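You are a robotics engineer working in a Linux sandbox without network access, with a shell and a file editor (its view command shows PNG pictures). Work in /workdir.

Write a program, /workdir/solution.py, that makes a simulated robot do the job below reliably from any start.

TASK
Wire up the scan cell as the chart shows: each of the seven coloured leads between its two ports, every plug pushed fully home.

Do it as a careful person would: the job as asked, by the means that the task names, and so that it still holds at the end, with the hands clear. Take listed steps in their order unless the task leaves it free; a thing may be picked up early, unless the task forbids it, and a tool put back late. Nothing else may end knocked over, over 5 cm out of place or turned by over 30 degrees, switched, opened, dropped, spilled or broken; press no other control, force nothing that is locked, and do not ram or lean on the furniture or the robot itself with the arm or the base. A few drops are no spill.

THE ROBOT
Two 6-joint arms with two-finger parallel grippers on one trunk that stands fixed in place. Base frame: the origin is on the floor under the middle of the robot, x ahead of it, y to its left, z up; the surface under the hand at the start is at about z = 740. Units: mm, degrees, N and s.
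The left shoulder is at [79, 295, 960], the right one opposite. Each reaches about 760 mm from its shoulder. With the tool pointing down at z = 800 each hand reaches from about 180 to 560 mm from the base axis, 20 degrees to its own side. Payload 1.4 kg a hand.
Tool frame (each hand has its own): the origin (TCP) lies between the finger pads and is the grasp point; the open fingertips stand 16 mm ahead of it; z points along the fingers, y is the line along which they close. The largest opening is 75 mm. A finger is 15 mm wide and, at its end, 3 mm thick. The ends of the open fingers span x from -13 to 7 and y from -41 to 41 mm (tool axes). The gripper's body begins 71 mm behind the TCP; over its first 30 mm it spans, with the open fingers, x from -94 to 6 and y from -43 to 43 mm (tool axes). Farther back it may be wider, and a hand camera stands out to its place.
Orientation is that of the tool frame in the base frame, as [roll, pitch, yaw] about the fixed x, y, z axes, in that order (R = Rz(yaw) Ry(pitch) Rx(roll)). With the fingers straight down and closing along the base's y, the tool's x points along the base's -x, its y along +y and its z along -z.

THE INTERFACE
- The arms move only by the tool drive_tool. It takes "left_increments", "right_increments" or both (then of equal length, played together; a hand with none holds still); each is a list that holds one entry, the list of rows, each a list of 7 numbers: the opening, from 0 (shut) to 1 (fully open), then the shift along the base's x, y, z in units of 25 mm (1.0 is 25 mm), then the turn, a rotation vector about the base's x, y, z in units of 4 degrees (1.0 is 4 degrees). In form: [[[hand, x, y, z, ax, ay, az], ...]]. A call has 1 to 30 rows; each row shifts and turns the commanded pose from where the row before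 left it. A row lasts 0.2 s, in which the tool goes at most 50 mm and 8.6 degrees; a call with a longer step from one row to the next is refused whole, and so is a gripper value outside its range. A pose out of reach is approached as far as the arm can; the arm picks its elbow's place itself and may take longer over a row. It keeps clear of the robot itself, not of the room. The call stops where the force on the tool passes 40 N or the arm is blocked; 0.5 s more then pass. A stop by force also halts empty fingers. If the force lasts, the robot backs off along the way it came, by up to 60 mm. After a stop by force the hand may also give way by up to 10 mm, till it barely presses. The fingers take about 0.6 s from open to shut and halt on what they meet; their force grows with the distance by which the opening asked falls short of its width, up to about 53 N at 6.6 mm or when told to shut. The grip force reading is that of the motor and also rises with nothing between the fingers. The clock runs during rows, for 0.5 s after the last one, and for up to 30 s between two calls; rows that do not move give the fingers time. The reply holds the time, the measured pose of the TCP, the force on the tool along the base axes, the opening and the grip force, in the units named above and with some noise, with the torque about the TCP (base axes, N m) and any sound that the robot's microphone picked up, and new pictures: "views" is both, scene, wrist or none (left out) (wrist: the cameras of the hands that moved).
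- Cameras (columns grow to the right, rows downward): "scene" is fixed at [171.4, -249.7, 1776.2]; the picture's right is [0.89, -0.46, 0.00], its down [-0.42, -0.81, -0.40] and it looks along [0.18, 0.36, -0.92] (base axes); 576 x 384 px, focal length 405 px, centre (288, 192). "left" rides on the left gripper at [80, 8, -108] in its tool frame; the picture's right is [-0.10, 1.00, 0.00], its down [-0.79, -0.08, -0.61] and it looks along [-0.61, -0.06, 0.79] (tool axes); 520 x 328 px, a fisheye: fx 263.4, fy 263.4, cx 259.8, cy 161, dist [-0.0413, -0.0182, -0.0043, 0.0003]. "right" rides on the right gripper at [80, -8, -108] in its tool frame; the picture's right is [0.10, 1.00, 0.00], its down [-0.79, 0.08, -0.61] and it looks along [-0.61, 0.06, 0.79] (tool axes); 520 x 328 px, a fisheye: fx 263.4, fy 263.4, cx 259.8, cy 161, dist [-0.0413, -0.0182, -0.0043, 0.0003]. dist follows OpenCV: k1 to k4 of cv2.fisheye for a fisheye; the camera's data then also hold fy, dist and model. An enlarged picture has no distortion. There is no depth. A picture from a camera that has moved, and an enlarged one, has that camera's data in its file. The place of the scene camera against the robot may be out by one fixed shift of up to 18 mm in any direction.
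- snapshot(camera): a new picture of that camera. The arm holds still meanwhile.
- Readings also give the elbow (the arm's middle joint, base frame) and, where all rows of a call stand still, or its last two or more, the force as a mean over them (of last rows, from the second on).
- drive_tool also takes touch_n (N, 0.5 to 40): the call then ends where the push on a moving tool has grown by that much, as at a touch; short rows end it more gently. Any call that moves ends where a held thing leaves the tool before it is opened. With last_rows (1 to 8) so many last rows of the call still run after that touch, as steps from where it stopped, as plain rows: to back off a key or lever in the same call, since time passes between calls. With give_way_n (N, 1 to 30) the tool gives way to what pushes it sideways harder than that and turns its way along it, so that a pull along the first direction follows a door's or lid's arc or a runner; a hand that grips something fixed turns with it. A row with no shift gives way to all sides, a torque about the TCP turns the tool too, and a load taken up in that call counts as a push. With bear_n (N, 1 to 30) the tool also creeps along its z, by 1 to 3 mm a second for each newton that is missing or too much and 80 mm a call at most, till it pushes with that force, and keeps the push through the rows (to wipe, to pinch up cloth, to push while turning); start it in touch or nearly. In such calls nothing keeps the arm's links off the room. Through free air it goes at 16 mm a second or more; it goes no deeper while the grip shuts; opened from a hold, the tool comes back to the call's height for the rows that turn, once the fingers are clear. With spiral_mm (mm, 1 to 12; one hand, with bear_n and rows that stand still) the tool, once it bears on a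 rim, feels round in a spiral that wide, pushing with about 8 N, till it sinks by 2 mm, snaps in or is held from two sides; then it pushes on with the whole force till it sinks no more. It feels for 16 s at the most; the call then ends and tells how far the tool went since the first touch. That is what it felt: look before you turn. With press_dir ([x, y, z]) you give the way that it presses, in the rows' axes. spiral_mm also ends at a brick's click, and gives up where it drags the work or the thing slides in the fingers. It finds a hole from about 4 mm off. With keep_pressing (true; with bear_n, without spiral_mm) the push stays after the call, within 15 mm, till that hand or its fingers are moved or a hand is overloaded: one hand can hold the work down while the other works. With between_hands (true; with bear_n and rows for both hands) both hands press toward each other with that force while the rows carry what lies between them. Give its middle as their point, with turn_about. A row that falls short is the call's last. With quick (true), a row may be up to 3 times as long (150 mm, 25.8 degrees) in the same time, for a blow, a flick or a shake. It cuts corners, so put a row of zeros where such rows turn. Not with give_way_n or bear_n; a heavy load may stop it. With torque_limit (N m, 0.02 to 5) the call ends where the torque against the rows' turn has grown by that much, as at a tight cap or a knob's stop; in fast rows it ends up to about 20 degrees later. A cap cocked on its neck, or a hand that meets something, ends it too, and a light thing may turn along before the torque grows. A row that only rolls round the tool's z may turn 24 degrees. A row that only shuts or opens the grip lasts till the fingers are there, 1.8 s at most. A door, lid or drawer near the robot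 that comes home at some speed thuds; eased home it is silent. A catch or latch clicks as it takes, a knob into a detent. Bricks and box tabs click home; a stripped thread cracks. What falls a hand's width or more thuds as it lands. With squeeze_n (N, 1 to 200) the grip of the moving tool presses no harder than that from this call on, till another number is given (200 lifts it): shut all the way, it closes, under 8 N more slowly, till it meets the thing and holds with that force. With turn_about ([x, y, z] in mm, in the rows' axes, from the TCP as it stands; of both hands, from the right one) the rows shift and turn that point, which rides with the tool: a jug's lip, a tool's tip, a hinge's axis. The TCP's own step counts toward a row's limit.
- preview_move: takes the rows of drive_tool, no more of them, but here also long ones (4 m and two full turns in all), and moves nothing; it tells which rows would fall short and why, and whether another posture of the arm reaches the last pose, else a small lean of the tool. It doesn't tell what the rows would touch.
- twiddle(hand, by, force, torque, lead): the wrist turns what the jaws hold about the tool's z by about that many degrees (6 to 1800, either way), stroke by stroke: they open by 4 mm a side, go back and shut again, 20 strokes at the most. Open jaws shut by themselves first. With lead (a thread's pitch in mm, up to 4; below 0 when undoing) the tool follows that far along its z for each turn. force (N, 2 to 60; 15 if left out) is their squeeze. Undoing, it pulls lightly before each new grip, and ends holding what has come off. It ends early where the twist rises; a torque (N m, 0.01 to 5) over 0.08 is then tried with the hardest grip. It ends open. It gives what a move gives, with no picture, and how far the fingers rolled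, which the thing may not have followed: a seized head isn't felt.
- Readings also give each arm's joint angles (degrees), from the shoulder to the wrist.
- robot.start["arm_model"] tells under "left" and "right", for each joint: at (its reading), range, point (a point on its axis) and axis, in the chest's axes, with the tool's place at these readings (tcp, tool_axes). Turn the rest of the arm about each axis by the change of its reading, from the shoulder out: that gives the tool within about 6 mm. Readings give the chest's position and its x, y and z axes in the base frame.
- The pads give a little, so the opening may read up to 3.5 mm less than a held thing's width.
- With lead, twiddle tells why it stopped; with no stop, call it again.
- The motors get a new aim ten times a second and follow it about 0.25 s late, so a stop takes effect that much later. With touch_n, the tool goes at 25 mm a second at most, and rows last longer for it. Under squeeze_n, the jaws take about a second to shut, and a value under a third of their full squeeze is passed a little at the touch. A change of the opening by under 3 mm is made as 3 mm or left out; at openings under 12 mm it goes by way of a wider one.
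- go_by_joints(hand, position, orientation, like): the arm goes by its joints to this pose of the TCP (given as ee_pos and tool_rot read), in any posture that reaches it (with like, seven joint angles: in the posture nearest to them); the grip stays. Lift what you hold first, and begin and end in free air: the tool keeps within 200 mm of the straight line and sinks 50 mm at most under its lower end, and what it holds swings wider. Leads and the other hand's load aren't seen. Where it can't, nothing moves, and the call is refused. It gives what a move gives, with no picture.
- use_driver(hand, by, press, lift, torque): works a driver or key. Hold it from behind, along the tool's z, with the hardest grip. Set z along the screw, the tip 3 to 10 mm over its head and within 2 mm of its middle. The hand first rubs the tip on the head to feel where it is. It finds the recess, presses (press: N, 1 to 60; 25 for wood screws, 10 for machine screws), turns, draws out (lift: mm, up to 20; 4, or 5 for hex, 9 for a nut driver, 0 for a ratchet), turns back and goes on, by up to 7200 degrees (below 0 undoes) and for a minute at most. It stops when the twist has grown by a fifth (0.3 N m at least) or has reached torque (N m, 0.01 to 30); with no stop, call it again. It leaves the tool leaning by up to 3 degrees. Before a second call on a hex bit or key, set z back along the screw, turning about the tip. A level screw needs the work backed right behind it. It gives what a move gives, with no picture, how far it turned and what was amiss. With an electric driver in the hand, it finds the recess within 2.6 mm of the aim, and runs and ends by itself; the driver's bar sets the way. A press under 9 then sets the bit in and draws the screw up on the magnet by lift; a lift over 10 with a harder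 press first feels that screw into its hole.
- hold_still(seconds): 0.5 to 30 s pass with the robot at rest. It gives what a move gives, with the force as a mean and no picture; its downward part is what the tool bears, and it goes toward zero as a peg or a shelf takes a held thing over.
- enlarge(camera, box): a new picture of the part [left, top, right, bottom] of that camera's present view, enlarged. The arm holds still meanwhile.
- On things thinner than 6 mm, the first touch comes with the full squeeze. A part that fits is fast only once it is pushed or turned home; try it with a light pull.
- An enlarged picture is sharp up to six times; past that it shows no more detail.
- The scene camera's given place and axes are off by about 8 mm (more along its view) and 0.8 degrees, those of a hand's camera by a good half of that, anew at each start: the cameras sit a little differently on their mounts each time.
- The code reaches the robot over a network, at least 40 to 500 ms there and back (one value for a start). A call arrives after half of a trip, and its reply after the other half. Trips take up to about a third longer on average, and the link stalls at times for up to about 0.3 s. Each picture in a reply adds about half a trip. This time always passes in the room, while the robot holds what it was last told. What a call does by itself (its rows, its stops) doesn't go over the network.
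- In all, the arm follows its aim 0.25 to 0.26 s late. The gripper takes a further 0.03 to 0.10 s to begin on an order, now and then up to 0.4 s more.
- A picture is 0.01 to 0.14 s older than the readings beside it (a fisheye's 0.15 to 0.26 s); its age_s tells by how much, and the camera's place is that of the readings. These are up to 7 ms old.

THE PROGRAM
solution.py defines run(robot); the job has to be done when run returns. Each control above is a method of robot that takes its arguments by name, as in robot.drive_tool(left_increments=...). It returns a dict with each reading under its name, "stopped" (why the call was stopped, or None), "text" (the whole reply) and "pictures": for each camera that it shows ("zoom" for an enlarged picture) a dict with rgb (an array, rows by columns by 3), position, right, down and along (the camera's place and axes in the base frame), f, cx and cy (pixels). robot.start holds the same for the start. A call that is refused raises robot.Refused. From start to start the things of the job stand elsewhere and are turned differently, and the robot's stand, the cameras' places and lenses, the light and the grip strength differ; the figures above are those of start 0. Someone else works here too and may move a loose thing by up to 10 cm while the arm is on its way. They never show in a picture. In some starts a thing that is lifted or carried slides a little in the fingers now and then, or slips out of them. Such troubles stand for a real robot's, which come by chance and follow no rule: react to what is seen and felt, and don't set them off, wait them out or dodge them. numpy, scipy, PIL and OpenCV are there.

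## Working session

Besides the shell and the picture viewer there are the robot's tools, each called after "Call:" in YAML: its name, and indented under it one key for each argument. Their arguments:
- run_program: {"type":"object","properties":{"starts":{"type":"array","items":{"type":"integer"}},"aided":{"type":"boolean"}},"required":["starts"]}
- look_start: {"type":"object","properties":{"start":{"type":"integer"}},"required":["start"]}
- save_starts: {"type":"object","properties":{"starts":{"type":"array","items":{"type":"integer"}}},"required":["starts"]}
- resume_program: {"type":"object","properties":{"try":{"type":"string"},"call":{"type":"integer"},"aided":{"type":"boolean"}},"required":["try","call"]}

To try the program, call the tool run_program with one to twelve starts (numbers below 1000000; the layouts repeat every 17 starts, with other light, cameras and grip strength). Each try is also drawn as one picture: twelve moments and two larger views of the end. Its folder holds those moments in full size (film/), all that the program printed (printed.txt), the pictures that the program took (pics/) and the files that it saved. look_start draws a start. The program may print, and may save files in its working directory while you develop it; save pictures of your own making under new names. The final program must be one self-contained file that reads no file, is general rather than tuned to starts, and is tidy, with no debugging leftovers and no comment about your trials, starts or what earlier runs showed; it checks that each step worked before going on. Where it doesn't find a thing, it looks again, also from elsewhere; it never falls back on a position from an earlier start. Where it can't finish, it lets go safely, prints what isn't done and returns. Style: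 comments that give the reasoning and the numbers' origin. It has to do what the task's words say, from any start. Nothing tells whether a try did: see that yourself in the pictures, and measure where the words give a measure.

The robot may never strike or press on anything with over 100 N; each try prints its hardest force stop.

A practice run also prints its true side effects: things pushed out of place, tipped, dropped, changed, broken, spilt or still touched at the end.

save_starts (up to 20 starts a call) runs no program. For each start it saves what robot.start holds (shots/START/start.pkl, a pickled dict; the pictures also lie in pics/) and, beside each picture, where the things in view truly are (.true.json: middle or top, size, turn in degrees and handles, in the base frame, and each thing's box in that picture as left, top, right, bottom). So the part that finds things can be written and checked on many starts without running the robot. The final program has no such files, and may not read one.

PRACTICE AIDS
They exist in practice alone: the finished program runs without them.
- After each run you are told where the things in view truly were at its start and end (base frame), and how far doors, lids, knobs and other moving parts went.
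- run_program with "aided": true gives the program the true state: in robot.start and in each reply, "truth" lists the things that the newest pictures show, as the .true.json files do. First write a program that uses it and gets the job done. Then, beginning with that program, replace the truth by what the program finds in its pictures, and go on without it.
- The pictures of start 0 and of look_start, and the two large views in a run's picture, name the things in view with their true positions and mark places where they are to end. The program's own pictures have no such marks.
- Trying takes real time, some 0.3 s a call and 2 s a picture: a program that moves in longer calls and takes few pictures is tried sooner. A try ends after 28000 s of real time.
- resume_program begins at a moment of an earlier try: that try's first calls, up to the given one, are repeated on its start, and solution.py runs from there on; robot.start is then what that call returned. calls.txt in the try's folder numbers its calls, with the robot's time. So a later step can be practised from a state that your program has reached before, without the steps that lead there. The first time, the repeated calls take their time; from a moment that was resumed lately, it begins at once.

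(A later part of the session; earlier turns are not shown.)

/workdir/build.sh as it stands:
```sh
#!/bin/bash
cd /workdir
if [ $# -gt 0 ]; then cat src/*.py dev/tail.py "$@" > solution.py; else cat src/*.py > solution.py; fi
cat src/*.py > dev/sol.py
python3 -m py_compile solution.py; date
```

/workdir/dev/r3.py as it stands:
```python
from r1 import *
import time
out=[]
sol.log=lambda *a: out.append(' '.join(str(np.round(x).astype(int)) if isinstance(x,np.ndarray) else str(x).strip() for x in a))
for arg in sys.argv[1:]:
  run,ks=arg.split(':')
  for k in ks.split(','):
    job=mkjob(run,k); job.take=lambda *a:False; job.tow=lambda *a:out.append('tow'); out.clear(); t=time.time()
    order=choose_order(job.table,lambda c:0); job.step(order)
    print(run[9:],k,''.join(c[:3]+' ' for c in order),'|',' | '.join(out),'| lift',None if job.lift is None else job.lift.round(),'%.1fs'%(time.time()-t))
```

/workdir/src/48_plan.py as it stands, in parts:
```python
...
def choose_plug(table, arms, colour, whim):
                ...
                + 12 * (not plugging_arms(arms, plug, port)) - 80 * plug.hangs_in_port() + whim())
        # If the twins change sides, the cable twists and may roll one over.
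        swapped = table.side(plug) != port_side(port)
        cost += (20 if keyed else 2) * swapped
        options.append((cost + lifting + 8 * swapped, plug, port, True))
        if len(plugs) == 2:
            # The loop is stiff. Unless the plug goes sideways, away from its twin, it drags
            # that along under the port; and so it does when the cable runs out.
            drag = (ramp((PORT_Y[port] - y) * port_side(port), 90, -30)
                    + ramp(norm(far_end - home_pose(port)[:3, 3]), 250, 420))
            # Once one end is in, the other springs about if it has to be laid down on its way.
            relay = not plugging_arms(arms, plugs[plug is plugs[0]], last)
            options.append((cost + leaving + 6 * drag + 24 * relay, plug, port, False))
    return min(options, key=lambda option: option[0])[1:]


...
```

```bash
cd /workdir; cat src/50_job.py
```

```text
# ------------------------------------------------------------------ the job

CLOSE_UP = (160, 20, 360, 220)   # the part of a hand's picture round its fingertips
SPARE_OPENING = 26               # 5 mm to spare on each side of a plug
NARROW, WIDE = 13.5, 16.5        # the opening reads 15 on a plug, 12 if that lies on its side,
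                                 # and 19 across its corners
FLEX = 0.33                      # mm by which the readings run ahead for each newton of push


class Job:
    def __init__(self, robot):
        self.arms = [Arm(robot, "left"), Arm(robot, "right")]
        self.table = Table()
        self.colour = None          # of the lead in work
        self.held = None            # pose of its plug in the hand, in the tool frame
        self.setbacks = Counter()   # for each colour, steps since one of its plugs went in
        self.restarts = Counter()   # how often it was unplugged to begin anew
        self.shifts = Counter()     # how often its plugs were laid aside to make room
        self.finished = set()       # leads that were wired, but may have been torn out since
        self.lift = None            # the place above which the lead in work is to be lifted
        self.snagged = False        # the last plug taken up had another lead round it
        self.dice = np.random.default_rng(0)

    def whim(self):
        """A random cost that grows with the setbacks, so that nothing is tried over and over."""
        return self.dice.uniform(0, 4 * np.clip(self.setbacks[self.colour] - 1, 0, 5))

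    def calibrate(self, arm):
        """Find the camera's mount over bare table, then the row of devices."""
        for steps, sight in ((((-250, 230, 100, 5), (-230, 330, 80, 5), (-250, 120, 80, 5)),
                              arm.sight_fingers),
                             (((-150, 170, 130, 20), (-180, 60, 150, 20), (-170, 280, 150, 20)),
                              lambda: (arm.sight_row(arm.look((60, 20, 460, 240)), 150, 70)
                                       and arm.sight_row(arm.look(CLOSE_UP))))):
            before = arm.state, arm.spread
            for x, y, z, lean in steps:
                arm.move(hand_pose((x, y * arm.sign, z), 0, lean), rest=3)
                if sight():
                    break
                arm.state, arm.spread = before
            else:
                return False
        arm.opening = SPARE_OPENING
        self.park(arm)
        return True

    def give_way(self, arm):
        """Take the other arm out of the way of one that is to work."""
        other = self.arms[arm is self.arms[0]]
        if other.tip()[2] < 200 or other.sign * (other.tip()[1] - other.middle()) < 300:
            self.park(other, other.middle() + 340 * other.sign)

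    def park(self, arm, y=None, lean=14):
        """Go up to where the camera overlooks the table: if no y is given, its own half."""
        goal = hand_pose((-285, 265 * arm.sign - 40 if y is None else y, 300), 0, lean)
        for _ in range(3):
            if norm(between(arm.tool(), goal)) > 25:
                rise = max(0, 80 - arm.tip()[2])
                arm.move(shift(z=0.2 * rise) @ arm.tool(), shift(z=rise) @ arm.tool(), goal,
                         step=45, rest=2)

    # ---- taking a plug and laying it down

    def inspect(self, arm, plug, lean, reverse):
        """Look at a plug from close by, with the fingers higher than anything else. Gives
        it as it is found, if it is still there."""
        hover = flat(plug.pose) @ turn(z=reverse) @ hand_pose((-25, 0, 70), 0, lean)
        self.give_way(arm)
        arm.opening = SPARE_OPENING
        if not arm.move(shift(z=45) @ hover, hover, step=45, rest=2):
            return None
        view = arm.look((160, 0, 360, 200))
        self.table.sight(arm, view)
        self.table.views.append(view)
        views = self.table.views_without(plug.colour, self.table.others(plug))
        guesses = [plug.pose, *(flat(plug.pose) @ shift(z=BODY[2]) @ turn(z=yaw)
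                                for yaw in (-12, 12, 180))]
        found = locate(views, views[-1], plug.colour, guesses, 12,
                       PORT_HEIGHT if plug.pose[2, 3] > 26 else 8)
        log("   inspect", found.score, untwist(inv(flat(plug.pose)) @ found.pose))
        return found if found.score > 0.4 else None

    def close_on(self, arm, hold):
        """Bring the fingers down and shut them gently. Their place is corrected on the way,
        as it takes only 5 mm to set them down on the plug."""
        ahead = -unit(hold.tool[:3, 0] * (1, 1, 0))
        landing = shift(*hold.landing * ahead) @ hold.tool
        beside = landing @ shift(y=hold.sidestep)
        legs = [(hold.entry, 20, *(shift(z=z) @ beside for z in (55, 30, 19)))]
        if hold.sidestep:
            legs.append((hold.entry, 6, shift(z=15) @ beside, shift(z=15) @ landing))
        if hold.entry < hold.opening:
            legs += [(opening, 6, landing) for opening in (hold.entry, SPREAD)]
        elif hold.landing:
            legs.append((hold.entry, 6, shift(z=4) @ landing))
        arm.opening = hold.entry
        for opening, step, *goals in legs + [(hold.opening, 6, shift(z=1.5) @ hold.tool)]:
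            if opening != arm.opening:
                arm.grip(opening)
            if not arm.move(*goals, step=step):
                return False
            log("   leg", between(goals[-1], arm.tool()), arm.force)
        for _ in range(3):
            miss = arm.tip() - apply(hold.tool, TIP)
            if miss[2] > 6:   # the fingers stand on something
                return False
            if arm.force[2] > 8:   # they bear on the table: ease off
                miss[2] = -arm.force[2] / 10
            if abs(miss @ ahead) < 2.5 and abs(miss[2]) < 1.5:
                break
            arm.move(shift(*-0.8 * miss) @ arm.tool(), step=4)
            log("   fix", between(hold.tool, arm.tool()), arm.force)
        # A firm squeeze would crush a cable that is caught beside the plug onto the finger.
        arm.grip(0, GENTLE)
        log("   gentle", arm.width)
        return True

    def pick(self, arm, plug, hold):
        """Take a plug up by its body. Tells whether the hand has it, and nothing else."""
        widest = 21 if 20 < abs(roll(plug.pose)) < 70 else WIDE   # or else a cable is pinched too
        if not (self.close_on(arm, hold) and 11.5 < arm.width < widest):
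            arm.grip(hold.opening)
            return False
        # Shutting centres the plug between the pads and squares it to them.
        tool = arm.tool()
        seen = inv(tool) @ plug.pose
        along, across = unit(seen[:3, 0] * (1, 0, 1)), np.array([0, -np.sign(seen[0, 0]), 0])
        self.held = pose(np.c_[along, across, np.cross(along, across)], seen[:3, 3] * (1, 0, 1))
        arm.grip(0)
        # First slide it out from under a lead that lies across one of its ends.
        way = 35 * (bool(self.table.across(plug, end=-8)) - bool(self.table.across(plug, start=6)))
        if plug.pose[0, 3] > -40:
            way = -35
        out = shift(*min(way, -50 - plug.pose[0, 3]) * flat(plug.pose)[:2, 0], 6) @ tool
        if not arm.move(out, shift(z=35) @ out, step=12, rest=2):
            return False
        if self.is_snagged(arm, plug.colour, self.table.across(plug)):
            # Carried off like that, it would tear the other lead out of its ports.
            self.snagged = True
            self.put_down(arm, flat(out @ self.held) @ shift(z=BODY[2]))
            return False
        return True

    def see_held(self, arm, colour):
        """A picture of the plug in the hand, and the plug as it shows there."""
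        view = arm.look(CLOSE_UP)
        rolls = (90,) if arm.width < NARROW else (0,) if arm.width < WIDE else (39, -39)
        return view, max((fit_held(view, colour, arm.tool() @ self.held, turn(x=angle))
                          for angle in rolls), key=lambda plug: plug.score)

    def is_snagged(self, arm, colour, others):
        """Whether one of these other leads lies on the plug in the hand. One that only lies
        on its cable slides off when the hand rises."""
        if not others:
            return False
        view, plug = self.see_held(arm, colour)
        points = apply(plug.pose, grid(range(-22, 9, 2), range(-5, 6, 2), 4))[None]
        hidden = np.max([occupied([view], other, points) for other in others], 0)
        log("   snag", plug.score, np.mean(hidden * (occupied([view], colour, points) == 0)))
        return np.mean(hidden * (occupied([view], colour, points) == 0)) > 0.1 + 0.02 * self.whim()

    def lift_out(self, arm, plug, port):
        """Lift a lead right out from among the others by the plug in the hand. Its twin hangs
        500 mm lower. Let that down in the open, and lay the cable toward the plug's port."""
        twin, side = Plug(plug.colour, landing_place(self.table, plug, port), 0.0), port_side(port)
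        self.table.loose = [twin, *(other for other in self.table.loose if other.colour != plug.colour)]
        log("   LIFT", self.lift, twin.pose[:2, 3], side)
        x, y = np.clip(self.lift[0], -200, -140), self.lift[1]
        far = np.clip(y + 520 * np.sign(np.mean(port_range(plug.colour)) - y), -400, 300)
        # Shaking makes a loop slide down that has caught on the cable. A wired one has to
        # let go at the far point. As the twin topples, it comes 40 mm toward the robot.
        rise = [aloft(arm, x, y, z) for z in (220, 300, 350)]
        shake = [aloft(arm, x + 18 * (-1) ** i, y, 350 + 8 * i) for i in range(26)]
        descent = [aloft(arm, *twin.pose[:2, 3] + (40 - 0.4 * way, side * way), z)
                   for way, z in ((0, 550), (0, 490), (50, 430), (120, 330), (170, 200))]
        return (arm.move(*rise, step=15) and arm.move(*shake, step=45, rest=3)
                and arm.move(aloft(arm, x, far, 550), *descent, step=15))

    def carry(self, arm, plug, goal, rest=0):
        path = carry_path(arm.tool() @ self.held, goal, self.table.other_end(plug))
        tools = [T @ inv(self.held) for T in path]
        # A stop takes effect 0.25 s late, so go slowly where another lead might pull taut.
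        step = 12 if self.table.across(plug, start=-150) else 30
        return (arm.move(*filter(arm.reaches, tools[:-1]), tools[-1], step=step, rest=rest)
                and arm.width > 10)

    def put_down(self, arm, place):
        tool = place @ inv(self.held)
        # If the plug has tipped in the fingers, set it down askew: the camera must stay clear.
        excess = max(0, np.degrees(np.arcsin(-tool[2, 0])) - LEAN - 2)
        tool = shift(z=0.3 * excess) @ hinge(place[:3, 3], tool[:3, 1], excess) @ tool
        if arm.move(shift(z=12) @ tool, step=15):
            arm.move(shift(z=2) @ tool, step=5)
        arm.grip(SPARE_OPENING)
        self.held = None

    def set_aside(self, arm):
        """Lay the plug in the hand down in the open, to be taken anew."""
        plug = Plug(self.colour, arm.tool() @ self.held, 1.0)
        way = way_out(self.table, arm, plug, arm.tool(), self.whim)
        place = shift(*(-40, 0) if way is None else way[:2], BODY[2]) @ flat(plug.pose)
        # A keyed plug that was on its side falls flat if it is let go rolled by more than
        # 39 degrees. Past 52 the gripper's body would come near the table.
        # Its cable may be twisted and roll it back, so try both ways in turn.
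        first = 52 * (-1) ** self.setbacks[self.colour]
        for angle, aside in product((first, -first) if self.wrong_way_round(arm) else (), (0, 40, 80)):
            rolled = shift(0, aside * arm.sign, 6) @ place @ turn(x=angle)
            tool = rolled @ inv(self.held)
            if can_take(arm, tool) and self.table.clearance(apply(tool, hand_surface(30))) > 10:
                place = rolled
                break
        log("   ASIDE", way, roll(place))
        if arm.move(shift(z=max(0, 30 - plug.pose[2, 3])) @ arm.tool(),
                    shift(z=max(plug.pose[2, 3], 30) - BODY[2]) @ place @ inv(self.held), step=15):
            self.put_down(arm, place)
            arm.move(shift(*25 * place[:3, 2]) @ arm.tool(), step=15)

    def wrong_way_round(self, arm):
        return LEADS[self.colour].connector.keyed and not NARROW < arm.width < WIDE

    def tow(self, plug, limit):
        """Draw a plug into the open by its cable, if there is a hold with less trouble than
        limit. Tells whether there was."""
        arms = sorted(self.arms, key=lambda arm: (arm.tip()[2] > 200,
                                                  arm.sign * (arm.middle() - plug.pose[1, 3])))
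        holds = [hold for hold in cable_holds(self.table, plug)
                 if hold.crowding < 15 and hold.trouble() < limit]
        for hold in sorted(holds, key=lambda hold: hold.trouble() + self.whim())[:20]:
            for arm in (arm for arm in arms if can_take(arm, hold.tool)):
                way = way_out(self.table, arm, plug, hold.tool, self.whim)
                if way is None:
                    continue
                log("TOW", arm.side[0], hold.trouble(), apply(hold.tool, TIP), way)
                self.give_way(arm)
                if arm.move(shift(z=75) @ hold.tool) and self.close_on(arm, hold) and arm.width > 1:
                    tool = arm.tool()
                    arm.move(*(shift(*part * way + (0, 0, high)) @ tool
                               for part, high in ((0.15, 14), (0.9, 14), (1, 4))), step=15)
                arm.grip(hold.opening)
                return True
        return False

    # ---- plugging in

    def check_held(self, arm, colour):
        """Measure how the plug sits in the hand, as it may have slid or tipped. Tells whether
        it can be pushed home like that."""
        view, plug = self.see_held(arm, colour)
        log("   held", plug.score, untwist(inv(arm.tool() @ self.held) @ plug.pose), shows([view], colour, plug.pose, PLUG_TAIL))
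        if plug.score < 0.4 or shows([view], colour, plug.pose, PLUG_TAIL) < 0.2:
            return False
        self.held = inv(arm.tool()) @ plug.pose
        # Held farther back it would tip under the push; farther ahead, the fingers would
        # meet the device first.
        return -17 < apply(inv(self.held), TIP)[0] < -1.5

    def approach(self, arm, goal, nose, *detour, rest):
        poses = arm.run_up(goal @ inv(self.held), apply(self.held, nose))
        return arm.move(*detour, *poses, step=25, rest=rest)

    def line_up(self, arm, touch, nose, *detour):
        """Stop just short of the port and take a bearing there, which shows how far off such
        an approach ends. At the pose touch the nose would just enter."""
        for _ in range(3):
            if not self.approach(arm, touch @ shift(-6), nose, *detour, rest=2) or arm.width < 10:
                return False
            view = arm.look(CLOSE_UP)
            seen = self.table.sight(arm, view, arm.tool() @ self.held)
            miss = apply(inv(touch) @ arm.tool() @ self.held, nose) - nose
            log("   dry", miss, untwist(inv(touch) @ arm.tool() @ self.held)[3:])
            if seen and miss[0] < -1.5 and norm(miss[1:]) < 5:
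                return True
            detour = ()
        return False

    def press(self, arm, touch, nose):
        """Slide the plug in and push it home. Tells whether it snapped in."""
        snaps = arm.snaps
        free = self.approach(arm, touch @ shift(1.5), nose, rest=0)
        log("   entry", apply(inv(touch) @ arm.tool() @ self.held, nose) - nose, arm.force)
        mouth = shift(-1.5) @ arm.aim
        home = shift(nose[0] - BODY[0]) @ mouth
        # Under a light push the nose's chamfer finds the port.
        free = free and arm.send([(shift(5.5) @ mouth, 7)], 2, 1)
        depth = apply(inv(touch) @ arm.tool() @ self.held, nose)[0] - nose[0] - FLEX * arm.push
        log("   depth", depth, apply(inv(touch) @ arm.tool() @ self.held, nose)[1:], arm.force)
        for force in (23, 29):
            if free and arm.snaps == snaps:
                # Held for long, a firm push would count as a blocked arm.
                arm.send([(home, 8), (home, force), (home, force), (home, 0)], 2, 0)
                log("   pushed", apply(inv(touch) @ arm.tool() @ self.held, nose) - nose, arm.force)
                if apply(inv(touch) @ arm.tool() @ self.held, nose)[0] - nose[0] < 5:
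                    break
        if arm.snaps > snaps:
            if arm.push:
                arm.send([(arm.aim, 0)], 2, 0)
            return True
        arm.send([(mouth, 0), (shift(-16) @ mouth, 0)], 5, 0)
        return False

    def insert(self, arm, plug, port):
        home = home_pose(port)
        length = LEADS[plug.colour].connector.nose
        touch, nose = home @ shift(-length), np.array([BODY[0] + length, 0, 0])
        # Tipped down, the plug is seen against the table. Against a device its far end is lost.
        show = shift(-100, 0, 35) @ home @ turn(y=20)
        if self.lift is not None and not self.lift_out(arm, plug, port):
            return
        if not self.carry(arm, plug, show, rest=2) or self.wrong_way_round(arm):
            return
        # The camera looks along the plug, so height and slope are what it judges least well.
        for rise, slope in ((0, 0), (1.5, 1), (-1.2, 0), (3, -1)):
            aim = shift(z=rise) @ touch @ shift(*nose) @ turn(y=-NOSE_UP - slope) @ shift(*-nose)
            if not (self.check_held(arm, plug.colour)
                    and self.line_up(arm, aim, nose, shift(-22, 0, 20) @ aim @ inv(self.held))):
                return
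            if self.press(arm, aim, nose):
                log("   SEATED", untwist(inv(home) @ arm.tool() @ self.held))
                arm.grip(SPARE_OPENING)
                self.table.seated.add(port)
                self.held, self.setbacks[plug.colour] = None, 0
                return
            log("   MISSED")
            if not arm.move(shift(-25, 0, 20) @ aim @ inv(self.held), show @ inv(self.held), rest=2):
                return

    # ---- one step after the other

    def handlings(self, plug, port):
        """Ways of dealing with a plug, the best first: arm, lean, reverse, and the place to
        lay it down at, or None to plug it in."""
        arms = sorted(self.arms, key=lambda arm: arm.sign * (arm.middle() - PORT_Y[port]))
        for arm in plugging_arms(arms, plug, port):
            yield arm, LEAN, 0, None
        for reverse in (0, 180):
            for lean in (LEAN, 10, -10):
                tool = grasp(plug.pose, lean, reverse)
                held = inv(grasp(shift(z=BODY[2]), lean, reverse)) @ shift(z=BODY[2])
                for arm in (arm for arm in arms if can_take(arm, tool)):
                    place = staging_place(self.table, self.arms, arm, plug, held, port)
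                    if place is not None:
                        yield arm, lean, reverse, place

    def advance(self, plug, port):
        """Plug a plug in, or else bring it to where that can be done."""
        for arm, lean, reverse, place in self.handlings(plug, port):
            if self.table.clearance(apply(grasp(plug.pose, lean, reverse), hand_surface(22))) > 2:
                break
        else:
            self.tow(plug, np.inf)
            return
        log("DIRECT" if place is None else "RELAY", arm.side, lean, reverse, place is None or untwist(place)[[0, 1, 5]])
        if not self.take(arm, plug, lean, reverse):
            return
        if place is None:
            self.insert(arm, plug, port)
        elif self.carry(arm, plug, place @ shift(-15, 0, 45)):
            self.put_down(arm, place)

    def take(self, arm, plug, lean, reverse):
        """Get a plug into the hand, or else into the open. Tells whether the hand has it."""
        found = self.inspect(arm, plug, lean, reverse)
        if found is None or abs(heading(inv(flat(plug.pose)) @ found.pose)) > 30:
            if self.setbacks[plug.colour] > 2:   # it hasn't just been moved, but is hard to make out
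                self.tow(found or plug, np.inf)
            return False
        hold = body_hold(self.table, found, lean, reverse)
        log("   hold", hold.opening, hold.landing, hold.trouble(), hold.clutter, hold.sidestep, hold.entry)
        # Cables give way to the fingers, so they are put up with if need be.
        hopeless = hold.crowding > 30 or not arm.reaches(shift(-10) @ hold.tool)
        blocked, self.snagged = hopeless or self.snagged or hold.crowding > 14, False
        if self.tow(found, 40 * blocked + hold.clutter - 10 + self.whim() - self.whim()):
            return False
        return not hopeless and self.pick(arm, found, hold)

    def make_room(self, order):
        """Lay aside a plug that the next lead would bury, if need be. Tells whether it tried."""
        choice = choose_shift(self.table, self.arms, order,
                              [colour for colour in order[1:] if self.shifts[colour] < 3])
        if choice is None:
            return False
        arm, plug, place = choice
        log("CLEAR", plug.colour, untwist(flat(plug.pose)))
        log("   to", untwist(place)[[0, 1, 5]])
        self.colour, self.table.loose = plug.colour, self.table.others(plug)
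        self.shifts[plug.colour] += 1
        if self.take(arm, plug, LEAN, 0) and arm.move(shift(z=35) @ place @ inv(self.held), step=20):
            self.put_down(arm, place)
        return True

    def withdraw(self):
        """Lay down whatever a hand still holds, and park it."""
        for arm in self.arms:
            if arm.opening == 0 and arm.width > 10 and self.held is not None:
                self.set_aside(arm)
            if arm.opening == 0:
                arm.grip(SPARE_OPENING)
        for arm in sorted(self.arms, key=lambda arm: arm.tip()[2]):
            self.park(arm)
        self.held = None

    def is_stuck(self, colour):
        """Whether the second plug of a lead can't be had, or can't get to its port."""
        table = self.table
        return (table.missing(colour) or self.setbacks[colour] >= 4 or colour in self.finished
                and table.rivals(colour) & set(table.crossings(table.plugs(colour)[0])))

    def step(self, order):
        """Deal with one plug of the first lead in the order."""
        table, colour = self.table, order[0]
        self.finished |= table.wired()
        seated = [port for port in LEADS[colour].ports if port in table.seated]
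        if not seated and self.make_room(order):
            return
        self.colour, self.lift = colour, None
        if seated and self.is_stuck(colour):
            # Unplug the first one and lift the lead by it. If that has not helped once, the
            # other end is tied to something, and may do better in this port.
            plug, lifted = Plug(colour, home_pose(seated[0]), 1.0), True
            port = (seated + table.open_ports(colour))[self.restarts[colour] % 2]
            table.seated.remove(seated[0])
            self.finished.discard(colour)
            self.restarts[colour] += 1
            self.setbacks[colour] = 0
            log("RESTART")
        else:
            plug, port, lifted = choose_plug(table, self.arms, colour, self.whim)
        if lifted:
            self.lift = np.mean([*table.crossings(plug).values(), apply(flat(plug.pose), (-150, 0, 0))], 0)
        log("CHOSE", plug.colour, untwist(flat(plug.pose)), port)
        table.loose = table.others(plug)
        self.setbacks[colour] += 1
        self.advance(plug, port)

    def look_round(self):
        """Find the loose plugs; if any is missing, then also from other places."""
        self.table.views = []
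        self.table.survey(self.arms)
        for out, lean in ((190, -12), (400, -5)):
            if any(map(self.table.missing, LEADS)):
                for arm in self.arms:
                    self.park(arm, arm.middle() + out * arm.sign, lean)
                self.table.survey(self.arms)

    def verify(self):
        """Look down on each plug, and strike off any that stands out of its port. That can be
        told to within 1 mm. Tells whether all are home."""
        for y in (310, 195, 80, 0, -80, -190, -295, -415):
            arm = self.arms[int(y < self.arms[0].middle())]
            self.give_way(arm)
            arm.opening = FULL_OPENING
            arm.move(hand_pose((-70, y, 115), 0, 8), rest=2)
            self.table.views = [arm.look((160, 20, 360, 150))]
            if self.table.sight(arm, self.table.views[0]):
                for port in [port for port in self.table.seated if abs(PORT_Y[port] - y) < 25]:
                    plug = self.table.in_port(port)
                    log("verify", plug.colour, plug.score, untwist(inv(home_pose(port)) @ plug.pose))
                    if plug.score > 0.5 and (home_pose(port) - plug.pose)[0, 3] > 2:
                        self.table.seated.remove(port)
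        self.withdraw()
        return len(self.table.seated) == len(PORT_Y)

    def work(self):
        if not all(self.calibrate(arm) for arm in self.arms):
            print("The row of devices was not found.")
            return
        for _ in range(ROUNDS):
            self.look_round()
            order = choose_order(self.table, lambda colour: self.setbacks[colour] + 3 * self.restarts[colour])
            log("order", *(colour[:3] for colour in order))
            if order:
                self.step(order)
                self.withdraw()
            elif any(map(self.table.missing, LEADS)) or self.verify():
                break


ROUNDS = 36


def run(robot):
    job = Job(robot)
    job.work()
    for port in PORT_Y:
        if port not in job.table.seated:
            print("Not done: no", PORT_COLOUR[port], "plug in", *port)
```

```bash
cd /workdir; cat src/40_arm.py; cat dev/tail.py; cat dev/none.py
```

```text
# --------------------------------------------------------------------- arms

FIRM, GENTLE = 200, 10   # squeezes: no limit, and one that leaves a cable round


class Arm:
    """One arm with its camera, and a Kalman filter for the errors of its readings."""

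    JOINTS = [0, 1, 3, 4, 5, 6]   # the third of the seven readings is a dummy
    # Parts of the filter's state, and how far off each may be at first.
    STAND, ZERO, SAG, HAND, MOUNT, PLAY = (slice(i, i + 6) for i in range(0, 36, 6))
    DOUBT = np.array([30, 100, 3, 0.2, 0.2, 1.5,        # the cell against the robot
                      2, 2, 2, 2, 2, 2,                 # the joints' zeros
                      0.1, 1, 1, 1, 1, 0.5,             # their sag under the hand's weight
                      2, 2, 2, 0.3, 0.3, 0.3,           # the fingers against the wrist
                      4, 4, 4, 0.5, 0.5, 0.5,           # the camera against the fingers
                      0.2, 0.15, 0.15, 0.3, 0.3, 0.3])  # the joints' play
    # N m per radian, from pushing on a device. The wrist is very soft.
    STIFFNESS = np.array([350, 400, 300, 12, 12, 10])
    # The row is first sought straight ahead, at the far end of the arms' reach.
    BASE = shift(-560, 0, -740)

    def __init__(self, robot, side):
        self.robot, self.side = robot, side
        self.sign = 1 if side == "left" else -1
        self.model = {key: np.array(value, float)
                      for key, value in robot.start["arm_model"][side].items()}
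        self.chest = pose(np.transpose(robot.start["chest axes"]), robot.start["chest position"])
        # Keep off the joints' ends, and off the stretched elbow, where fine moves go astray.
        self.limits = self.model["range"][self.JOINTS] + (4, -4)
        self.limits[2, 0] = 42
        self.state, self.spread = np.zeros(36), np.diag(self.DOUBT ** 2)
        self.angles = np.array(robot.start[side + "_joint angles"])[self.JOINTS]
        self.snaps = 0
        self.note(robot.start)
        self.nominal_mount = inv(self.read) @ self.given_camera(robot.start["pictures"][side])
        # aim is where the readings are to go; command adds the strain of a push to it.
        self.aim = self.command = self.read
        self.opening, self.squeeze, self.push = FULL_OPENING, FIRM, 0.0

    @staticmethod
    def given_camera(picture):
        axes = np.c_[picture["right"], picture["down"], picture["along"]]
        return pose(Rotation.from_matrix(axes).as_matrix(), picture["position"])

    def kinematics(self, angles):
        """The joints' points and axes and the tool's pose, in the base frame."""
        T, points, axes = self.chest, [], []
        for i, angle in zip(self.JOINTS, angles):
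            point, axis = self.model["point"][i], self.model["axis"][i]
            points.append(apply(T, point))
            axes.append(T[:3, :3] @ axis)
            T = T @ hinge(point, axis, angle - self.model["at"][i])
        tool = T @ pose(self.model["tool_axes"].T, self.model["tcp"])
        return np.array(points), np.array(axes), tool

    def listen(self, reply):
        """A plug snaps as it goes home."""
        for line in reply["text"].splitlines():
            if line.startswith("heard"):
                self.snaps += line.count("snap")

    def note(self, reply):
        """Take in a reply's readings."""
        def get(name):
            return np.array(reply[f"{self.side}_{name}"], float)

        self.read = pose(Rotation.from_euler("xyz", get("tool_rot"), degrees=True).as_matrix(),
                         get("ee_pos"))
        self.width, self.force = float(get("gripper_width")), get("contact_force")
        self.listen(reply)
        angles = get("joint angles")[self.JOINTS]
        # What was known of the joints' play fades as they move.
        travel = np.abs(angles - self.angles)
        kept = np.ones(36)
        kept[self.PLAY] = np.exp(-0.02 - (travel + travel.mean()) / 10)
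        self.state = self.state * kept
        self.spread = (self.spread * np.outer(kept, kept)
                       + np.diag((1 - kept ** 2) * self.DOUBT ** 2))
        self.angles = angles
        self.points, self.axes, _ = self.kinematics(angles)

    def bent(self, T, angles):
        """What becomes of the tool's pose T when the joints turn on by these angles."""
        for i in reversed(range(6)):
            T = hinge(self.points[i], self.axes[i], angles[i]) @ T
        return T

    def joint_errors(self, state, points, axes, tool):
        lever = np.cross(apply(tool, (0, 0, -110)) - points, (0, 0, -1))   # of the hand's weight
        load = np.sum(axes * lever, 1) / (300, 300, 300, 100, 100, 100)
        return state[self.ZERO] + state[self.SAG] * load + state[self.PLAY]

    def tool(self, state=None):
        """Where the tool truly is."""
        state = self.state if state is None else state
        T = self.bent(self.read, self.joint_errors(state, self.points, self.axes, self.read))
        return twist(state[self.STAND]) @ self.BASE @ T @ twist(state[self.HAND])

    def tip(self):
        return apply(self.tool(), TIP)

    def middle(self):
        """The y of the robot's middle."""
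        return self.state[self.STAND][1]

    def mount(self, state=None):
        return self.nominal_mount @ twist((self.state if state is None else state)[self.MOUNT])

    def camera(self, state=None):
        return self.tool(state) @ self.mount(state)

    def solve(self, goal):
        """The reading with which the tool is at goal, or as near as it gets, and whether
        it gets there."""
        goal = (inv(twist(self.state[self.STAND]) @ self.BASE) @ goal
                @ inv(twist(self.state[self.HAND])))
        # The arms stand on a platform that ends at x = 165, z = 850. Keep the camera and the
        # gripper 15 mm farther off it than where the robot refuses to go.
        camera = (goal @ self.nominal_mount)[:3, 3]
        cramped = max(0, 235 - goal[0, 3], np.interp(camera[2], (900, 940), (205, 165)) - camera[0])
        goal = shift(cramped) @ goal
        angles = np.array([0.0, 40, 90, 20, 90, 0])   # elbow up, hand down
        for _ in range(20):
            points, axes, tool = self.kinematics(angles)
            miss = between(tool, goal) * (1, 1, 1, 3, 3, 3)   # a degree counts as 3 mm
            if norm(miss) < 0.02:
                break
            slope = np.c_[np.radians(np.cross(axes, tool[:3, 3] - points)), 3 * axes]
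            for _ in range(2):   # the second time without the joints that would pass their ends
                step = np.linalg.solve(slope @ slope.T + 0.02 * np.eye(6), slope @ miss)
                slope[np.clip(angles + step, *self.limits.T) == angles] = 0
            angles = np.clip(angles + step * min(1, 35 / np.abs(step).max()), *self.limits.T)
        errors = self.joint_errors(self.state, points, axes, tool)
        return self.kinematics(angles - errors)[2], norm(miss) + cramped < 1

    def reaches(self, *goals):
        return all(self.solve(goal)[1] for goal in goals)

    # ---- looking

    def look(self, box):
        """A picture, enlarged from box."""
        reply = self.robot.enlarge(camera=self.side, box=list(box))
        self.listen(reply)
        picture = reply["pictures"]["zoom"]
        self.read = self.given_camera(picture) @ inv(self.nominal_mount)   # the arm creeps
        return View(picture, self.camera(), self.mount(), self.width)

    def learn(self, view, image, shape, camera, guesses, reach):
        """Correct the state by a fixed shape in a picture; camera(state) is the camera's
        pose in that shape's frame. Tells whether the shape was found."""
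        expected = camera(self.state)
        slope = np.array([untwist(inv(expected) @ camera(self.state + step)) / 0.01
                          for step in 0.01 * np.eye(36)]).T
        prior = slope @ self.spread @ slope.T + variances(0.2, 0.2, 0.2, 0.05, 0.05, 0.05)

        def place(offset):
            return inv(expected @ twist(offset))

        draws = np.random.default_rng(0).multivariate_normal(np.zeros(6), prior, guesses)
        found = view.search(image, shape, [place(x) for x in [np.zeros(6), *draws]], reach, 2)
        fit = max((refine([(view, image, place, (6, 4, 3, 2, 2, 1.5))], shape, prior,
                          untwist(inv(T @ expected)))
                   for T in [inv(expected), *found[:1 + guesses // 20]]), key=lambda f: f.match)
        if fit.match < 0.4 or fit.seen < 80:
            return False
        gain = self.spread @ slope.T @ inv(prior)
        self.state = self.state + gain @ fit.offset
        self.spread = self.spread - gain @ (prior - fit.spread) @ gain.T
        self.spread = (self.spread + self.spread.T) / 2
        view.camera = self.camera()
        return True

    def sight_row(self, view, guesses=0, reach=25):
        """Take a bearing on the devices. In red, both blue and black ones are dark."""
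        return self.learn(view, view.tone[..., 0].copy(), row_shape, self.camera, guesses, reach)

    def sight_fingers(self):
        """Find out how the camera sits, from the fully open fingers."""
        view = self.look((150, 100, 370, 220))
        view.free[3:-3, 3:-3] = 1
        return self.learn(view, view.tone.mean(2), open_fingers_shape, self.mount, 40, 60)

    # ---- moving

    def send(self, stages, step, rest):
        """Go through stages of aim and push, by up to step mm a row, and then rest for some
        rows. Tells whether nothing stopped the arm."""
        rows = []
        for aim, push in stages:
            way = between(self.aim, aim)
            count = int(max(norm(way[:3]) / step, norm(way[3:]) / 7)
                        + abs(push - self.push) / 6) + 1
            for part in np.arange(1, count + 1) / count:
                command = self.strained(moved(self.aim, way * part),
                                        self.push + (push - self.push) * part)
                rows.append(between(self.command, command) / (25, 25, 25, 4, 4, 4))
                self.command = command
            self.aim, self.push = aim, push
        rows = [[self.opening / FULL_OPENING, *map(float, row)]
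                for row in rows + [np.zeros(6)] * rest]
        for first in range(0, len(rows), 30):
            if not self.drive(rows[first:first + 30]):
                self.aim = self.command = self.read   # as the robot has it now
                self.push = 0.0
                return False
        return True

    def drive(self, rows):
        """Tells whether all the rows were carried out."""
        try:
            reply = self.robot.drive_tool(**{self.side + "_increments": [rows]},
                                          squeeze_n=self.squeeze)
        except self.robot.Refused:
            return False
        self.note(reply)
        return not reply["stopped"] and "would meet" not in reply["text"]

    def strained(self, aim, push):
        """The command with which the tool stays at aim while it pushes straight at the
        devices: each joint is sent on by as much as it will give way. Just commanding a
        place beyond would tilt the hand by 14 degrees at 25 N and jam the plug."""
        levers = np.cross(apply(aim, TIP) - self.points, (0.001, 0, 0))
        return self.bent(aim, np.degrees(push * np.sum(self.axes * levers, 1) / self.STIFFNESS))

    def move(self, *goals, step=40, rest=0):
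        """Take the tool through these poses. The way is reckoned from where it is, not from
        where it was sent: friction leaves it some millimetres off its command."""
        reading, within_reach = self.solve(self.tool())
        self.aim = self.command = reading if within_reach else self.read
        return self.send([(self.solve(goal)[0], 0.0) for goal in goals], step, rest)

    def run_up(self, goal, point):
        """Poses that lead to goal, with a point of the tool on a straight line along x.
        After a small correction the joints stick or jump, and the tool ends 2 mm off. On
        this way each joint turns by more than its play and then slows down, always alike,
        so that the tool comes back to within 0.5 mm."""
        point = apply(goal, point)
        hinges = apply(self.BASE, self.points) + self.state[:3]
        slope = np.radians(np.cross(self.axes, point - hinges)).T
        back = np.array([-8, 0, 2])
        wrist = max(((-3, 2.5, 2), (-3, -2.5, -2)), key=lambda turns: abs(
            np.linalg.solve(slope[:, :3], back - slope[:, 3:] @ turns)[0]))
        away = np.r_[back, wrist @ self.axes[3:]]
        return [shift(*point) @ twist(part * away) @ shift(*-point) @ goal
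                for part in (1, 1, 0.6, 0.3, 0.15, 0.07, 0)]

    def grip(self, opening, squeeze=FIRM):
        self.opening, self.squeeze = opening, squeeze
        self.send([], 1, 2)

# ======== dev tail
import pickle as _pk, time as _time, traceback as _tb
cv2.setNumThreads(1)
_F=open('out.txt','w'); _N=[0]
def log(*a):
    with np.printoptions(precision=1,suppress=True,linewidth=200,floatmode='fixed'):
        _F.write('%d '%_N[0]+' '.join('%.2f'%x if isinstance(x,(float,np.floating)) else str(x) for x in a)+'\n'); _F.flush()
_LF=open('log.pkl','wb')
def _small(r):
    r=dict(r); r['pictures']={k:{kk:vv for kk,vv in v.items() if kk!='rgb'} for k,v in (r.get('pictures') or {}).items()}; return r
class _Rec:
    def __init__(s,r): s._r=r; s.start=r.start; s.Refused=r.Refused; _pk.dump(('start',{},_small(r.start)),_LF)
    def __getattr__(s,n):
        def f(**kw):
            r=getattr(s._r,n)(**kw); _N[0]+=1; _pk.dump((n,kw,_small(r)),_LF); _LF.flush()
            ex=[l for l in r['text'].split('\n') if not l.startswith(('left_','right_','left j','right j','chest','time_s','taken','stops so far')) and 'times; it' not in l]
            if ex: log('   !',' | '.join(ex)[:230])
            return r
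        return f
_refine=refine; _FITS=[]
def refine(*a):
    f=_refine(*a); _FITS.append(f); return f
_learn=Arm.learn
def _l(self,view,image,shape,*a):
    t0=self.tool(); m0=self.mount(); _FITS.clear(); ok=_learn(self,view,image,shape,*a); f=max(_FITS,key=lambda f:f.match)
    if shape is row_shape: log('     row',self.side,ok,f.match,f.seen,'tip moved',self.tip()-apply(t0,TIP),untwist(self.tool()@inv(t0))[3:])
    else: log('   fingers',self.side,ok,f.match,f.seen,self.state[self.MOUNT])
    _pk.dump(('cal',view.n,dict(side=self.side,camera=view.camera,mount=self.mount(),width=self.width,ok=ok,row=shape is row_shape,angles=self.angles,read=self.read,tool=self.tool(),state=self.state,fit=tuple(f))),_LF)
    return ok
Arm.learn=_l
_look=Arm.look
def _lk(self,box):
    v=_look(self,box); v.n=_N[0]
    _pk.dump(('look',_N[0],dict(side=self.side,camera=v.camera,mount=self.mount(),width=self.width)),_LF); return v
Arm.look=_lk
_fp=fit_held
def fit_held(view,colour,expected,roll):
    p=_fp(view,colour,expected,roll)
    _pk.dump(('plug',view.n,dict(colour=colour,guesses=[expected],T=p.pose@roll,match=p.score,camera=view.camera,aloft=True)),_LF)
    return p
def _wrap(cls,name,after):
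    old=getattr(cls,name)
    def new(self,*a,**k):
        r=old(self,*a,**k); after(self,r,*a,**k); return r
    setattr(cls,name,new)
def _sv(j,r,arms,*a):
    log('SURVEY',len(j.seated),' '.join('%s(%.0f,%.0f,%.0f;%.0f)'%(p.colour[:3],*p.pose[:2,3],heading(p.pose),10*p.score) for p in j.loose))
    _pk.dump(('note',_N[0],dict(seated=set(j.seated),loose=[tuple(p) for p in j.loose],views=[v.n for v in j.views],states=[(a.state,a.spread) for a in arms])),_LF)
_wrap(Table,'survey',_sv)
_wrap(Job,'inspect',lambda j,r,arm,plug,*a: r and _pk.dump(('plug',j.table.views[-1].n,dict(colour=r.colour,guesses=[plug.pose],T=r.pose,match=r.score,camera=j.table.views[-1].camera)),_LF))
_wrap(Job,'pick',lambda j,r,arm,*a: log('   pick',r,arm.width))
_JOB=[]
_wrap(Job,'__init__',lambda j,r,*a: _JOB.append(j))
_wrap(Arm,'send',lambda a,r,*x: _pk.dump(('note',_N[0],dict(side=a.side,tool=a.tool(),held=_JOB[0].held)),_LF))
_run=run
def run(robot):
    try: _run(_Rec(robot))
    except Exception: log(_tb.format_exc()); print('CRASH')
    log('cpu',_time.process_time())
```

```bash
cd /workdir; sed -i 's/drag = (ramp((PORT_Y\[port\] - y) \* port_side(port), 90, -30)/drag = (ramp((PORT_Y[port] - y) * table.side(plug), 90, -30)/' src/48_plan.py; grep -n "drag = " src/48_plan.py; bash build.sh dev/none.py; cd dev; timeout 400 python3 r3.py 018_start3:4 018_start7:6
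```

```text
122:            drag = (ramp((PORT_Y[port] - y) * table.side(plug), 90, -30)
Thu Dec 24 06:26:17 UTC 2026
3 4 yel red pur ora gre bla  | CHOSE yellow [ -82 -145    0    0    0  -36] ('SCAN CONTROLLER', 'SYNC') | DIRECT left 32 0 True | lift None 1.1s
7 6 yel pur bla red ora gre  | CHOSE yellow [-102 -113    0    0    0  -32] ('SCAN CONTROLLER', 'SYNC') | DIRECT left 32 0 True | lift None 1.0s
```

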